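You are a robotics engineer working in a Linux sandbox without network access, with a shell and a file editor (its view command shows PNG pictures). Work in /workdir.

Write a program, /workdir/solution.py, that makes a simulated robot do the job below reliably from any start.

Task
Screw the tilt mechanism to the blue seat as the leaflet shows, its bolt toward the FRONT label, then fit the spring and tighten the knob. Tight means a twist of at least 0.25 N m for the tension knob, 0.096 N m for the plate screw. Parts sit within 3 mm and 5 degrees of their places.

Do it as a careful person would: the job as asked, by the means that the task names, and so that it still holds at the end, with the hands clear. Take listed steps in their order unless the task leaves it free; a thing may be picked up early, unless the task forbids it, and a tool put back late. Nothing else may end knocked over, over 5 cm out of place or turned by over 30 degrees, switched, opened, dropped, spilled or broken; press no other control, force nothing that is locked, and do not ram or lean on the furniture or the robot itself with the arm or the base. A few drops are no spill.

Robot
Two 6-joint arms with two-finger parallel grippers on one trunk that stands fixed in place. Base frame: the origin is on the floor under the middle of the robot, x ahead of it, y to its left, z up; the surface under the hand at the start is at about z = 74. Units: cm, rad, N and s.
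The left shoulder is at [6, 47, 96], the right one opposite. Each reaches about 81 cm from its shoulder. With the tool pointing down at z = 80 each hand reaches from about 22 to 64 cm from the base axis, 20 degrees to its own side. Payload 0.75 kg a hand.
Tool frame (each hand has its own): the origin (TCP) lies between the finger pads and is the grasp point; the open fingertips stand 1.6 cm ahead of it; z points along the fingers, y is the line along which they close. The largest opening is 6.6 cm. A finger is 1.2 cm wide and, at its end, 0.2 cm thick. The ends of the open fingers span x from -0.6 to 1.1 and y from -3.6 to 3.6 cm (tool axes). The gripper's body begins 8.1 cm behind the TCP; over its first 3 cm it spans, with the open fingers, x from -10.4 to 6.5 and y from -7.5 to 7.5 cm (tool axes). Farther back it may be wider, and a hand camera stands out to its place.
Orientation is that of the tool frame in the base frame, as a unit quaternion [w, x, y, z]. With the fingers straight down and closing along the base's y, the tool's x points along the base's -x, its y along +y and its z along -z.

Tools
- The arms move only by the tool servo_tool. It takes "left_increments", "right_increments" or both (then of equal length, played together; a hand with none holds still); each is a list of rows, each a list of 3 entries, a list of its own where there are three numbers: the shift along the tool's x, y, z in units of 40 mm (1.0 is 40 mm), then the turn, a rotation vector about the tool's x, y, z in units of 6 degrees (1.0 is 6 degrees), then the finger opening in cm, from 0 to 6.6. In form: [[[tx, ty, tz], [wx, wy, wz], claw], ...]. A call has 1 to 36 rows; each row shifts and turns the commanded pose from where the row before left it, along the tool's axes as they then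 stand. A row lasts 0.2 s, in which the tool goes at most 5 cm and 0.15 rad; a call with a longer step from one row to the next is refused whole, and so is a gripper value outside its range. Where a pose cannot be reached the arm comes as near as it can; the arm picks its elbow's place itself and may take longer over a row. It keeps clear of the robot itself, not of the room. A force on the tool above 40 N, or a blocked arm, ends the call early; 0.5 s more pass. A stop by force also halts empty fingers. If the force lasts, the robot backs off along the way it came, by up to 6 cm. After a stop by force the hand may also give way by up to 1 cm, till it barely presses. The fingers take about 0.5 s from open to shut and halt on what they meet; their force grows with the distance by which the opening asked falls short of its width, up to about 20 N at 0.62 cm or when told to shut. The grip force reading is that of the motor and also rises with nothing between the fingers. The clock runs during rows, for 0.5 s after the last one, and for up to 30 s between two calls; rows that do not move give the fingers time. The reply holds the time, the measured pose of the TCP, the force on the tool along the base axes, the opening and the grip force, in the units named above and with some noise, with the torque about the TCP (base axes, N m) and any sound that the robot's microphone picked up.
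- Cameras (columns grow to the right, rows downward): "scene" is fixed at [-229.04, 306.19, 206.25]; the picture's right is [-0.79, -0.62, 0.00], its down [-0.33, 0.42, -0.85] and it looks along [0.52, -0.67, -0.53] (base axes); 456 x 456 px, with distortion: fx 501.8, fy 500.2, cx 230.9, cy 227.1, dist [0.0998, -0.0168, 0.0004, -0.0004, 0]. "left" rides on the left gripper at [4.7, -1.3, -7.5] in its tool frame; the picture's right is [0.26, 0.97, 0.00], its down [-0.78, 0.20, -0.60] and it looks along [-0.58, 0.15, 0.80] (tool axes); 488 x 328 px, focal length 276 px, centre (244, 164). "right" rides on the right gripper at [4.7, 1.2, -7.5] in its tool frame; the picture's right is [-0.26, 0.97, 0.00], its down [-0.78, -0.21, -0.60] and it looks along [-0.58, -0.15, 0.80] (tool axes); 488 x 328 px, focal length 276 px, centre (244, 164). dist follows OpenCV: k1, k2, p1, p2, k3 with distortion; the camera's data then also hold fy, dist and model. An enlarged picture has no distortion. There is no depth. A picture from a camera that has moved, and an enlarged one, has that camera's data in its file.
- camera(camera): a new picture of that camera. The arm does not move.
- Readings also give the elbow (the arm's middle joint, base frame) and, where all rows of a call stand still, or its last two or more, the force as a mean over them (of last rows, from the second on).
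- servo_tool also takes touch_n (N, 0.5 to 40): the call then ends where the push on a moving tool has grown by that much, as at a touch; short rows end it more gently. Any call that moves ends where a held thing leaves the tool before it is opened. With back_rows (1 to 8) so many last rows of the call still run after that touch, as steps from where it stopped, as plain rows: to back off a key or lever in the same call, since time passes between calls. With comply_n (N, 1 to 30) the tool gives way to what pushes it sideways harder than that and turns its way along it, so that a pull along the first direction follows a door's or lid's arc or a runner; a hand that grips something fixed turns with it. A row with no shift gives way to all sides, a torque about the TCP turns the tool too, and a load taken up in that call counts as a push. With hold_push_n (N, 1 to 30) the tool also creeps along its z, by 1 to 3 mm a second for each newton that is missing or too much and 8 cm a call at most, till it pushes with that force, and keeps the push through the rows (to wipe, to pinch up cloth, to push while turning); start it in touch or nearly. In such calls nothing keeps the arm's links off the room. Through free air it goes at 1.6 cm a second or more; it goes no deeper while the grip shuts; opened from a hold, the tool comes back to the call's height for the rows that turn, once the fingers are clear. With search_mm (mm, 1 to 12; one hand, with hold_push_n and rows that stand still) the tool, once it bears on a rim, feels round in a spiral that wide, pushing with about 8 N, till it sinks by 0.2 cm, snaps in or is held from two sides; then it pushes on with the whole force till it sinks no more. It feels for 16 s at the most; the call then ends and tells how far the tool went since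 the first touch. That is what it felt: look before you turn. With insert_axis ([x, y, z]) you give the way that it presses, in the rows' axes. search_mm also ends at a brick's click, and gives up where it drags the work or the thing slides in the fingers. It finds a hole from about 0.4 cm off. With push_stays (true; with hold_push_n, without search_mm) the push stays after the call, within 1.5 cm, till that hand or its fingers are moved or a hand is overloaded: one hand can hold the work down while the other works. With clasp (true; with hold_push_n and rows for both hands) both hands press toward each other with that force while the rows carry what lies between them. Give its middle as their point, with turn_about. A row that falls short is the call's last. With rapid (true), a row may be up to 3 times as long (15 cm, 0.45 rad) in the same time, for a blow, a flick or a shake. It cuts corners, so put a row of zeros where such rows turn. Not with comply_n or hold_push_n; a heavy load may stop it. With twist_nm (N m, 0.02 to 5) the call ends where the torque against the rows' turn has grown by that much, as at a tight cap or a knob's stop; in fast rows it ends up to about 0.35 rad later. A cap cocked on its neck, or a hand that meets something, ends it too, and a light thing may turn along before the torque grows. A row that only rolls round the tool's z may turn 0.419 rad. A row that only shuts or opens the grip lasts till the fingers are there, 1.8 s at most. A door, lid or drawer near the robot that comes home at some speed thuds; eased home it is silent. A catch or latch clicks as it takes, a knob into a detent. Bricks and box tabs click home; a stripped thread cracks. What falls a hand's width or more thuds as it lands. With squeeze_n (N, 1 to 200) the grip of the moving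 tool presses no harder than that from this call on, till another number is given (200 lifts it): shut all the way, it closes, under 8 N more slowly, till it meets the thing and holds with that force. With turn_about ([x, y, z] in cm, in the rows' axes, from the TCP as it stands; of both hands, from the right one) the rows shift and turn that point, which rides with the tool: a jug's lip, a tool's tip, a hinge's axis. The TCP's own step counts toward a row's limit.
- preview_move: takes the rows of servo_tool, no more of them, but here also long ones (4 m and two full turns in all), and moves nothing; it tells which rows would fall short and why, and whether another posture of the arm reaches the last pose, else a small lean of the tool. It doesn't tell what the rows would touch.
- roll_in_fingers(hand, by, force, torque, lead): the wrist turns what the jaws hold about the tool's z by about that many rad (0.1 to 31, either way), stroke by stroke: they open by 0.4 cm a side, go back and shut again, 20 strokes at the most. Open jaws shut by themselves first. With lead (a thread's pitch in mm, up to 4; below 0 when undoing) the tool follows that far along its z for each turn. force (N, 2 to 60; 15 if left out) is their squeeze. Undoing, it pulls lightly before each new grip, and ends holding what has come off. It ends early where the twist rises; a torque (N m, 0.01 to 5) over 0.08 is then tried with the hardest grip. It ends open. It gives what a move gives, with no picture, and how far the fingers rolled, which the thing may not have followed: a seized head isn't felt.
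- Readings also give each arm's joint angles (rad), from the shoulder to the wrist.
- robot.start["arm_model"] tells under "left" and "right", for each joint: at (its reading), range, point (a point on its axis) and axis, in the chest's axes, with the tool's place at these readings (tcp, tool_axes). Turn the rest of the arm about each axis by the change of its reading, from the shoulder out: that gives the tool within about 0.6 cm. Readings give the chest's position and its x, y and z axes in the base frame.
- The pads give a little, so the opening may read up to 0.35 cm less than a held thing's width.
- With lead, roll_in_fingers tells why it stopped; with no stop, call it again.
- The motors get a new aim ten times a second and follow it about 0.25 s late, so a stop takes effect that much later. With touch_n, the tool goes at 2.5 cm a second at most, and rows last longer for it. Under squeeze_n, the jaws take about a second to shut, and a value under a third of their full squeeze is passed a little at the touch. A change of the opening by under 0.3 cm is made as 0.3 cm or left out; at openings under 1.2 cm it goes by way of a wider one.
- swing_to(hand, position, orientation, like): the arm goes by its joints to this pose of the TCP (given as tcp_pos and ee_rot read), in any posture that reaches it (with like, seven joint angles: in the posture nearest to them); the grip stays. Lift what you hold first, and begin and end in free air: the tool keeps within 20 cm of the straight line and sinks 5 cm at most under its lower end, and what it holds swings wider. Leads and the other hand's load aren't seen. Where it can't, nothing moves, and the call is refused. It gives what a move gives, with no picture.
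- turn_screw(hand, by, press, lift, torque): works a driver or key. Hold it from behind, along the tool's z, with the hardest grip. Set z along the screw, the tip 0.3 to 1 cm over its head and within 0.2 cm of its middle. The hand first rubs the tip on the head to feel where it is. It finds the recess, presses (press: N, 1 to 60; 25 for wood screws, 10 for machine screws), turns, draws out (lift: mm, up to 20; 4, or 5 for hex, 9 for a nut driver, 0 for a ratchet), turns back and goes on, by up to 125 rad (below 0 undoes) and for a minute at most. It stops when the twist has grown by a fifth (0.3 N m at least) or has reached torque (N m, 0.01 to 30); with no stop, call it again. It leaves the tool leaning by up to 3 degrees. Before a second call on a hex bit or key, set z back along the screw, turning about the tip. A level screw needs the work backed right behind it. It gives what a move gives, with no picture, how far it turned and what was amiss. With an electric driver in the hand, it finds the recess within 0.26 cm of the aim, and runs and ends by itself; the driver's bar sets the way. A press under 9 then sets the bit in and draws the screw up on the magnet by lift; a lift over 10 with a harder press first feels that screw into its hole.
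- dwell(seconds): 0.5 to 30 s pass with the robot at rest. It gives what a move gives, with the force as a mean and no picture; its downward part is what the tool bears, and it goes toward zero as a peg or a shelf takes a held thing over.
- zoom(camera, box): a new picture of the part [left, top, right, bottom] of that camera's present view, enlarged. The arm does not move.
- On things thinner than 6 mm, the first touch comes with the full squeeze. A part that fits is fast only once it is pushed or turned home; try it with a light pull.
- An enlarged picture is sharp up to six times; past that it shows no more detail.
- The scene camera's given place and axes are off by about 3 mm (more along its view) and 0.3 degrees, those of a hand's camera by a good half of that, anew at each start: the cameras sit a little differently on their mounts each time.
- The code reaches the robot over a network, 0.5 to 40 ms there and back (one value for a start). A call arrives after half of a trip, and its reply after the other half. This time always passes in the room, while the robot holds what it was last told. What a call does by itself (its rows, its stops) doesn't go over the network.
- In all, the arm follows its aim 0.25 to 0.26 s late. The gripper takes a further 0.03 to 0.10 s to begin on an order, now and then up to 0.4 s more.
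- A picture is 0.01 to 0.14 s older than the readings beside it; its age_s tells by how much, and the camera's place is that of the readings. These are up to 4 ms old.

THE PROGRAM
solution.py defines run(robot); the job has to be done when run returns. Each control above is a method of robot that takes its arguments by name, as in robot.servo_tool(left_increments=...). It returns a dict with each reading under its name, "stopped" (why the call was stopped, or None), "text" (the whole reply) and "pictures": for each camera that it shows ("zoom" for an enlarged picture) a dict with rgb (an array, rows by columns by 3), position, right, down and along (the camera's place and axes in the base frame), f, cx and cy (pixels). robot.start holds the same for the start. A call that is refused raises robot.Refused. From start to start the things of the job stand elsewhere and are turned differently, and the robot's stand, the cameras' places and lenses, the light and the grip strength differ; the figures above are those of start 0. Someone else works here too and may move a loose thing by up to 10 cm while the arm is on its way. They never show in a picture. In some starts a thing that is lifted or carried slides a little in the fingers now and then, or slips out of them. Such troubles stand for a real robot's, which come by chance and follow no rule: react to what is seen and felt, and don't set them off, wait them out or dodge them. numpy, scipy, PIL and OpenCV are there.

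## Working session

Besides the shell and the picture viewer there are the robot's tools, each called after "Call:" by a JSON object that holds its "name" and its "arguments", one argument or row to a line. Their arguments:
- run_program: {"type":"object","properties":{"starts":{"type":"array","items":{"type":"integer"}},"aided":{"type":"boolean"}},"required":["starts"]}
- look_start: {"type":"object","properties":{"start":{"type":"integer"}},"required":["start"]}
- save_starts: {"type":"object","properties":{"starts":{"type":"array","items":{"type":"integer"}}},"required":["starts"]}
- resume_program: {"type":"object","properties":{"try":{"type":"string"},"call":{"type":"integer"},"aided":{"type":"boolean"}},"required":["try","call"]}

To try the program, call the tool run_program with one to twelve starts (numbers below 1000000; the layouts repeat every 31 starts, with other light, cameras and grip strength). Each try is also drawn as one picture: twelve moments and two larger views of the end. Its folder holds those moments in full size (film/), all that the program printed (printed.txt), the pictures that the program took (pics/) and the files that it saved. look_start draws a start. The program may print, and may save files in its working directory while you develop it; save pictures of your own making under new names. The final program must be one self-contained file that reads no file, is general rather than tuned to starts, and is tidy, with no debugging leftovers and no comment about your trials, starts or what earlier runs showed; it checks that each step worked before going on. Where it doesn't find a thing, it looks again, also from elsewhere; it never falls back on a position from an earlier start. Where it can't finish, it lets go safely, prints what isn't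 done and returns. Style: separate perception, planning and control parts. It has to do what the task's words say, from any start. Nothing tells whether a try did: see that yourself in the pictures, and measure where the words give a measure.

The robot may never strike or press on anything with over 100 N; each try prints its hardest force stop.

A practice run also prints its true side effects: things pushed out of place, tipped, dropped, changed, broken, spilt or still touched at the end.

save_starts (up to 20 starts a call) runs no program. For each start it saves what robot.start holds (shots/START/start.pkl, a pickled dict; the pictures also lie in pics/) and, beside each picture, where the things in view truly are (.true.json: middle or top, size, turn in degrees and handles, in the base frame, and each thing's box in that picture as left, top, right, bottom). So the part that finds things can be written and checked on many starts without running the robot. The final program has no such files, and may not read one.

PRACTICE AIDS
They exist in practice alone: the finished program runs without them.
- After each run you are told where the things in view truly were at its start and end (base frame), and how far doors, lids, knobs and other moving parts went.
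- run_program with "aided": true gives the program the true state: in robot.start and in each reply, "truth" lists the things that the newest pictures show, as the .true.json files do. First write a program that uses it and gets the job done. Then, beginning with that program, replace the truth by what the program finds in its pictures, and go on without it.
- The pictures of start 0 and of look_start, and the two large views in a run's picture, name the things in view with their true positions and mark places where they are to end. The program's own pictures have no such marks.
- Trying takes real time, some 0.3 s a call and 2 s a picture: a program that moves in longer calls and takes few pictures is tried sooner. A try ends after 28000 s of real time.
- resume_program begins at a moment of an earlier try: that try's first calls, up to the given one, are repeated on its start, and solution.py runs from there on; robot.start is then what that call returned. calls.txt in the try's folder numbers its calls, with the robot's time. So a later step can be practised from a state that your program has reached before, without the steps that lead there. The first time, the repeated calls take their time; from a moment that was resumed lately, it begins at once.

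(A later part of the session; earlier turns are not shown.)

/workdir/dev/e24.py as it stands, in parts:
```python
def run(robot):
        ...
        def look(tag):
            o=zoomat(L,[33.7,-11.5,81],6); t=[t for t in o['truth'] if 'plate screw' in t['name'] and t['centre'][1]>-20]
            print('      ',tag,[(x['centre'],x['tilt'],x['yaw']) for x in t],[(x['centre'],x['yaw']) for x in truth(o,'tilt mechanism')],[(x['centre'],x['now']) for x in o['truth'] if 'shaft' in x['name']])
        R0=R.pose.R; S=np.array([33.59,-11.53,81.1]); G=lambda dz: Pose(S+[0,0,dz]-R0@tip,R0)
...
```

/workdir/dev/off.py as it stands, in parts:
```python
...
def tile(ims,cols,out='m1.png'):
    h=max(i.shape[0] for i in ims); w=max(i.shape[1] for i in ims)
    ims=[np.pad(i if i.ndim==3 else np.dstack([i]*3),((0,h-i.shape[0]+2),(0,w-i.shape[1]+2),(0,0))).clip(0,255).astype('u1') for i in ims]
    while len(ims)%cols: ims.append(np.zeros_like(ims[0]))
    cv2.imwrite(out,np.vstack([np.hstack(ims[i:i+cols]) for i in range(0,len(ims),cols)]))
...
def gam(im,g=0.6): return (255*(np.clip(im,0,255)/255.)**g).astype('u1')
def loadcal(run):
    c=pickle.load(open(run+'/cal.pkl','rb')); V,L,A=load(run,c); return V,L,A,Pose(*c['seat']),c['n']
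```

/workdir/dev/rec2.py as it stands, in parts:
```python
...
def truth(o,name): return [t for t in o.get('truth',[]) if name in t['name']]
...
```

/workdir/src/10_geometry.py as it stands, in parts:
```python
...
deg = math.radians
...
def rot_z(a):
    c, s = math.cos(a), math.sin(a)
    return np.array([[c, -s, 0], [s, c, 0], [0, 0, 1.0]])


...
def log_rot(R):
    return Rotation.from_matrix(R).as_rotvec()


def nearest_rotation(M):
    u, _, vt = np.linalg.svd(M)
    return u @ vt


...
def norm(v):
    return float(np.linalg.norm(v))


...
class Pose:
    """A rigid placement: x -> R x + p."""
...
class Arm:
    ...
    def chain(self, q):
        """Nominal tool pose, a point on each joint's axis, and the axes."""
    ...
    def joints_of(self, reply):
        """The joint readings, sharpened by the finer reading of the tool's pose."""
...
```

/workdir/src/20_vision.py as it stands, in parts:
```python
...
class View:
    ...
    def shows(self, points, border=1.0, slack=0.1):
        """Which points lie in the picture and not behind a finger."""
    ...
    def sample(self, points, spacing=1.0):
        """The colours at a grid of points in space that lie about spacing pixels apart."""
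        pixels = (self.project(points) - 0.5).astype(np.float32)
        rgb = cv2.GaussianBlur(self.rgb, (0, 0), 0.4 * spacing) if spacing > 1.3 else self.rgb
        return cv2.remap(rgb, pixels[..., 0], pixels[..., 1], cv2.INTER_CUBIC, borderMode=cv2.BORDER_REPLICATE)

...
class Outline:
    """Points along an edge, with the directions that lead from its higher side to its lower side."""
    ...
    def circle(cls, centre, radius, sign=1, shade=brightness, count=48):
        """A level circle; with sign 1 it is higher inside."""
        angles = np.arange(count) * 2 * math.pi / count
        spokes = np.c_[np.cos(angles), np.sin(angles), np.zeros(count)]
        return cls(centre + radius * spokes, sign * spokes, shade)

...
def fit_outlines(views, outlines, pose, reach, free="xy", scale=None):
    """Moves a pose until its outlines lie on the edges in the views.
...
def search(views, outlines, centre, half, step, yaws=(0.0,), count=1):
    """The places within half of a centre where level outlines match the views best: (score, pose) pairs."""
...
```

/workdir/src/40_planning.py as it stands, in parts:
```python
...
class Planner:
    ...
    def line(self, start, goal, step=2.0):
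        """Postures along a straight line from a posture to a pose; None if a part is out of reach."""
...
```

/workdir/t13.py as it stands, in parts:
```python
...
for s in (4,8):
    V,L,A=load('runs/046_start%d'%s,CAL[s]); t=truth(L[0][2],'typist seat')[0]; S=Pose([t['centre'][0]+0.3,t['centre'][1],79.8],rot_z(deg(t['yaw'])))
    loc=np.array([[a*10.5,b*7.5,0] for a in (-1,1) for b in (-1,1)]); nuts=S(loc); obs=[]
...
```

View /workdir/m1.png

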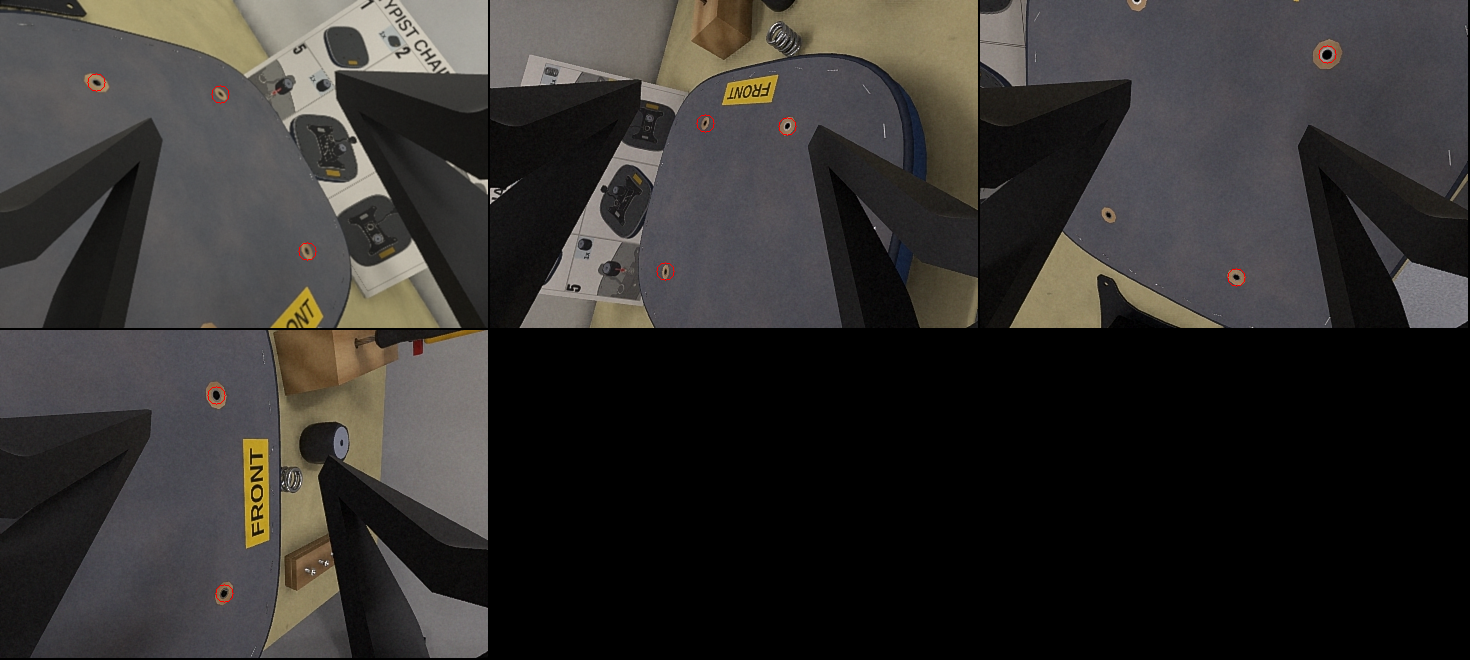

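View /workdir/m2.png

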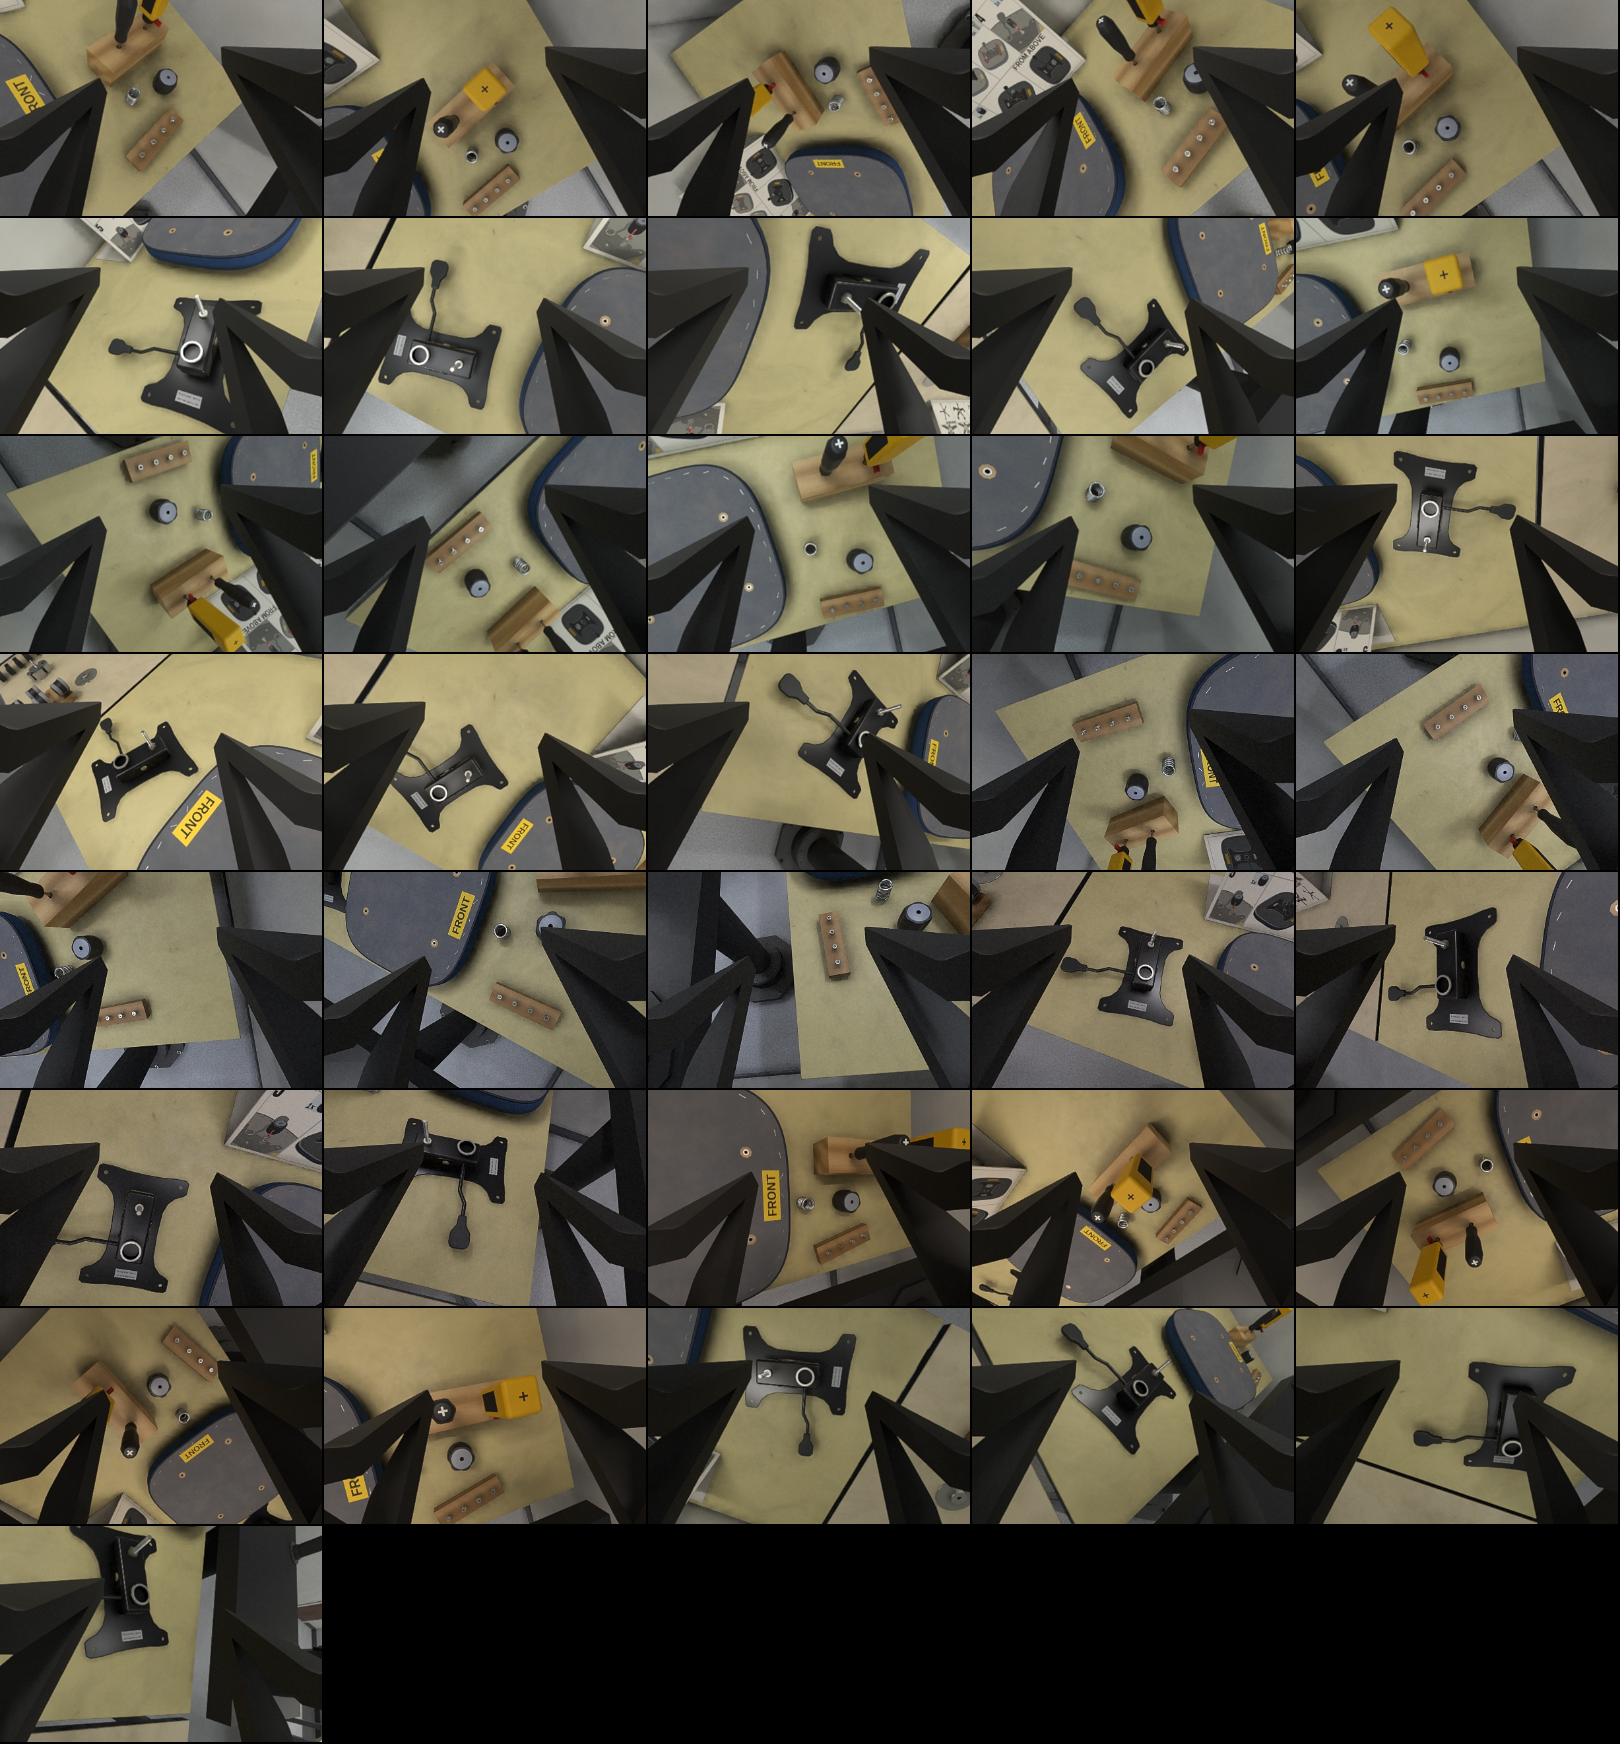

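```bash
cd /workdir; cat > t17.py <<'EOF'
exec(open('dev/off.py').read())
for s,bad in ((1,[60]),(3,[23,44,106])):
    V,L,A,S,n=loadcal('runs/047_start%d'%s); out=[]
    for i,v in V.items():
        C=v.arm.chain(v.q)[0]@v.arm.nominal_mount; p=v.pic; Rp=nearest_rotation(np.array([p['right'],p['down'],p['along']]).T)
        out.append((i,norm(C.p-p['position'])*10,norm(log_rot(Rp@C.R.T))*1e3,p['age_s'],v.last['t']-v.prev['t']))
        if i in bad: print(out[-1],v.q,v.q-v.arm.joints_of(v.prev),np.delete(L[i-1][1]['like'],2)-v.q,p['position'],p['right'],v.reply.keys())
    print(np.array(out)[:28].T.round(2))
EOF
python t17.py
```

```text
(60, 0.8636409699803549, 2.4373809160794586, 0.046, 1.5) [ 0.886  0.703  1.535  0.424 -0.466  1.92 ] [ 0.047 -0.187  0.584  0.148 -0.709 -0.396] [ 0.004 -0.037 -0.     0.028 -0.012 -0.028] [44.27  0.29 97.37] [ 0.624 -0.536  0.569] dict_keys(['stopped', 'text', 'taken', 'truth', 'pictures'])
[[ 5.    9.   12.   14.   17.   19.   21.   23.   25.   28.   30.   34.   38.   44.   47.   49.   52.   54.   57.   60.   62.   65.   67.   70.   75.   78.   80.
  83.  ]
 [ 1.16  1.12  0.8   0.72  1.28  1.04  1.29  0.91  0.95  0.78  1.03  1.52  1.36  1.04  0.73  0.59  0.72  0.79  0.75  0.86  0.67  0.74  0.64  0.5   0.63  0.69  0.96
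   1.04]
 [ 1.22  0.76  2.35  2.29  2.17  0.58  1.5   1.62  1.9   0.14  1.64  2.61  1.65  1.12  1.93  1.96  0.64  1.76  2.52  2.44  1.78  1.92  2.1   1.47  1.69  1.72  1.72
   0.6 ]
 [ 0.05  0.02  0.02  0.04  0.02  0.05  0.04  0.05  0.05  0.02  0.03  0.02  0.03  0.05  0.02  0.02  0.04  0.02  0.02  0.05  0.04  0.03  0.05  0.03  0.02  0.04  0.03
   0.02]
 [ 1.6   1.7   1.7   1.6   1.6   2.1   2.5   2.3   2.1   1.5   2.7   2.2   1.7   1.3   1.8   3.3   1.4   2.5   1.6   1.5   2.3   1.2   3.1   1.9   2.3   2.5   1.5
   1.5 ]]
(23, 1.390925511471133, 0.8097014509490256, 0.043, 1.6000000000000014) [ 1.129  0.412  1.882  0.873 -0.553  1.29 ] [ 0.202 -0.061  0.252  0.487 -0.728 -0.697] [ 0.004 -0.03   0.001 -0.007 -0.014  0.002] [ 30.28  -0.19 100.1 ] [-0.568 -0.292 -0.77 ] dict_keys(['stopped', 'text', 'taken', 'truth', 'pictures'])
(44, 1.7497823482610588, 1.0005379085135873, 0.017, 1.7000000000000028) [ 0.888  1.041  0.363 -0.194  1.271  2.471] [ 0.007  0.048 -0.031  0.665  0.674  1.27 ] [ 0.001 -0.015 -0.043  0.005  0.026 -0.001] [ 48.93  -5.69 101.77] [-0.887 -0.299 -0.351] dict_keys(['stopped', 'text', 'taken', 'truth', 'pictures'])
(106, 1.1436141887587463, 1.8688589760834842, 0.027, 2.0) [ 0.669  0.853  1.047 -2.656 -0.487  0.237] [-0.153  0.01   0.093 -1.143 -0.7   -0.993] [ 0.001 -0.009 -0.004 -0.018 -0.005  0.017] [58.63  6.87 94.56] [ 0.006 -0.743  0.669] dict_keys(['stopped', 'text', 'taken', 'truth', 'pictures'])
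[[ 4.    8.   11.   13.   15.   18.   20.   23.   25.   29.   34.   39.   44.   50.   52.   54.   56.   59.   61.   64.   66.   71.   73.   75.   78.   80.   87.
  90.  ]
 [ 1.34  1.28  1.28  1.34  1.35  1.49  1.32  1.39  1.31  1.51  1.42  1.45  1.75  0.96  0.77  0.96  0.55  1.03  0.96  0.82  0.81  1.1   0.83  1.05  0.84  1.12  1.35
   1.32]
 [ 2.85  0.61  1.07  1.21  1.55  1.73  1.26  0.81  2.32  2.08  1.39  0.85  1.    2.4   1.6   1.39  0.76  1.7   1.87  2.89  1.92  2.3   2.41  2.29  1.97  1.17  2.2
   1.46]
 [ 0.04  0.04  0.03  0.04  0.02  0.02  0.03  0.04  0.04  0.03  0.05  0.04  0.02  0.03  0.02  0.03  0.02  0.04  0.04  0.03  0.03  0.03  0.04  0.05  0.02  0.03  0.02
   0.03]
 [ 1.5   1.3   1.8   2.5   2.1   1.6   2.9   1.6   2.3   2.    1.7   1.7   1.7   1.5   3.    2.7   2.1   1.6   2.6   1.9   2.1   2.3   2.1   2.1   1.3   2.5   1.8
   1.3 ]]
```

```bash
cd /workdir; cat > t18.py <<'EOF'
exec(open('dev/off.py').read())
V,L,A,S,n=loadcal('runs/047_start2'); t=truth(L[0][2],'tilt mech')[0]; ts=truth(L[0][2],'typist seat')[0]
vs=[v for i,v in V.items() if i>=n and v.arm.name=='left']
R=rot_z(deg(t['yaw'])); M=Pose(np.array(t['centre'])-R@[0,5.3,4.9],R); M.p[2]=74
ring=[Outline.circle([-2.2,0,5.08],1.9),Outline.circle([-2.2,0,5.08],1.5,-1)]
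holes=[Outline.circle([a*10.5,b*7.5,0.25],0.35,1,count=16) for a in (-1,1) for b in (-1,1)]
sc,M2=search(vs,ring+holes,M.p,2,0.1,M.yaw+np.radians(np.arange(-3,3,0.4)))[0]; print(sc,M2.p-M.p,M2.yaw-M.yaw)
M2,g=fit_outlines(vs,holes,M2,0.2,'xyt'); print(g,M2.p-M.p,M2.yaw-M.yaw)
s=40; xs=np.arange(-14,14,1/s); ys=np.arange(11,-11,-1/s); X,Y=np.meshgrid(xs,ys); P=M2(np.dstack([X,Y,0*X+0.2]))
st=np.array([np.where(v.shows(P,2,.3)[...,None],v.sample(P),np.nan) for v in vs])
im=gam(np.nan_to_num(np.nanmedian(st,0))[...,::-1].copy(),0.7)
for x in range(-14,15,2): cv2.line(im,(int((x+14)*s),0),(int((x+14)*s),2000),(0,0,255),1); cv2.putText(im,str(x),(int((x+14)*s)+2,12),0,0.45,(0,0,255))
for y in range(-10,11,2): cv2.line(im,(0,int((11-y)*s)),(2000,int((11-y)*s)),(0,0,255),1); cv2.putText(im,str(y),(2,int((11-y)*s)-2),0,0.45,(0,0,255))
cv2.imwrite('m1.png',im)
g=np.nanmedian(st,0)[...,0]; m=(g<(np.nanpercentile(g,90)+np.nanpercentile(g,20))/2).astype('u1'); m=np.minimum(m,m[::-1])
c=max(cv2.findContours(m,cv2.RETR_EXTERNAL,cv2.CHAIN_APPROX_NONE)[0],key=len); c=cv2.approxPolyDP(c,2.0,True)[:,0]
print(np.c_[c[:,0]/s-14,11-c[:,1]/s].round(2).tolist())
EOF
python t18.py 2>/dev/null
```

```text
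0.8534985184669495 [-0.5  0.3  0. ] 0.010471975511965936
0.5248390461719602 [-0.497  0.24  -0.   ] 0.010412930752413008
[[11.88, 8.55], [11.45, 8.98], [9.25, 8.9], [8.75, 8.32], [8.07, 6.9], [6.9, 5.78], [6.32, 5.42], [5.05, 5.05], [4.62, 4.82], [2.98, 4.82], [2.35, 4.72], [2.02, 4.8], [1.78, 4.72], [0.6, 4.72], [0.05, 4.65], [-2.05, 4.72], [-2.32, 4.8], [-3.75, 4.8], [-3.95, 4.88], [-4.55, 4.82], [-6.28, 5.38], [-6.85, 5.65], [-7.12, 6.0], [-8.05, 6.85], [-8.65, 8.15], [-9.25, 8.9], [-11.6, 8.9], [-12.02, 8.28], [-12.02, 5.98], [-11.68, 3.28], [-11.58, 0.05], [-11.68, -3.25], [-12.02, -5.95], [-12.02, -8.25], [-11.65, -8.82], [-11.52, -8.9], [-9.25, -8.88], [-8.65, -8.12], [-8.05, -6.82], [-7.18, -6.02], [-6.85, -5.62], [-6.28, -5.35], [-4.55, -4.8], [-3.95, -4.85], [-3.75, -4.78], [-2.32, -4.78], [-2.05, -4.7], [0.07, -4.62], [0.6, -4.7], [1.78, -4.7], [2.02, -4.78], [2.35, -4.7], [2.98, -4.8], [4.62, -4.8], [5.05, -5.02], [6.07, -5.3], [6.73, -5.6], [8.07, -6.88], [8.75, -8.3], [9.25, -8.88], [11.23, -8.95], [11.55, -8.9], [11.92, -8.45], [12.02, -8.0], [12.0, -5.9], [11.7, -3.82], [11.62, -1.35], [11.55, -1.1], [11.55, 1.12], [11.62, 1.38], [11.68, 3.5], [11.82, 4.88], [11.92, 5.18], [12.02, 6.58], [12.02, 8.02]]
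```

View /workdir/m1.png

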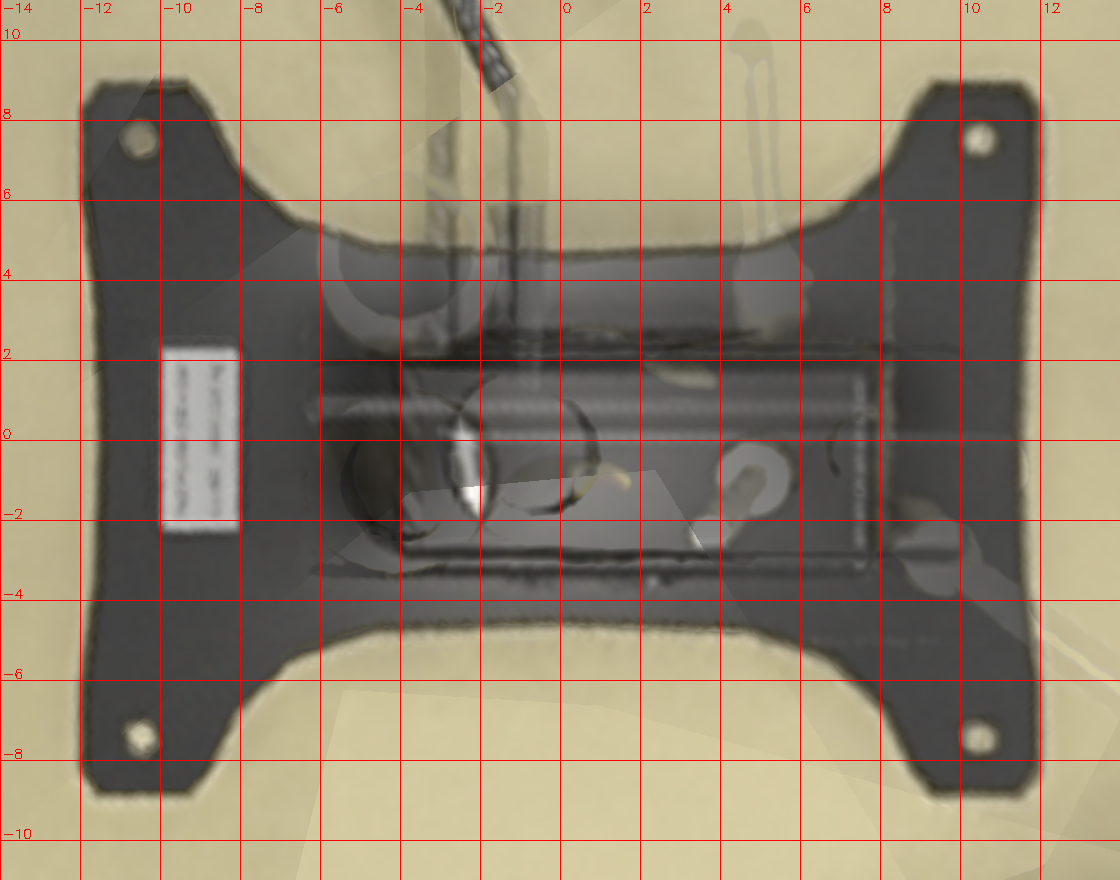

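```bash
cd /workdir; cat > t19.py <<'EOF'
exec(open('dev/off.py').read())
import warnings; warnings.simplefilter('ignore')
ims=[];big=[]
for st in (1,8):
    V,L,A,S,n=loadcal('runs/047_start%d'%st); ts=truth(L[0][2],'typist seat')[0]
    vs=[v for i,v in V.items() if i>=n and v.arm.name=='right']
    def T(name): 
        for l in L:
            t=[t for t in l[2].get('truth',[]) if t['name']==name]
            if t: return t[0]
    dq=A['right'].values[0]
    for name,z,w,h,s in (('screw block',76,8.5,3.5,30),('screw block',77.15,8.5,3.5,30),('tool block',81,10.5,4.5,24),('tension knob',78.8,3.5,3.5,36),('tension spring',77.8,3.5,3.5,36),('electric cross screwdriver',96.6,3.5,3.5,36),('cross screwdriver',93.6,3.5,3.5,36)):
        t=T(name); F=Pose([t['centre'][0]+S.p[0]-ts['centre'][0],t['centre'][1]+S.p[1]-ts['centre'][1],z],rot_z(deg(t['yaw'])))
        xs=np.arange(-w,w,1/s); ys=np.arange(h,-h,-1/s); X,Y=np.meshgrid(xs,ys); P=F(np.dstack([X,Y,0*X]))
        stack=np.array([np.where(v.shows(P,2,.3)[...,None],v.sample(P),np.nan) for v in vs])
        im=gam(np.nan_to_num(np.nanmean(stack,0))[...,::-1].copy(),0.7)
        for x in range(-int(w),int(w)+1): cv2.line(im,(int((x+w)*s),0),(int((x+w)*s),12 if x else 30),(0,0,255),1)
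        for y in range(-int(h),int(h)+1): cv2.line(im,(0,int((h-y)*s)),(12 if y else 30,int((h-y)*s)),(0,0,255),1)
        (big if w>4 else ims).append(im)
tile(big,3,'m1.png'); tile(ims,6,'m2.png'); tile([cv2.imread('m1.png'),cv2.imread('m2.png')],1)
EOF
python t19.py
```

```text
(no output)
```

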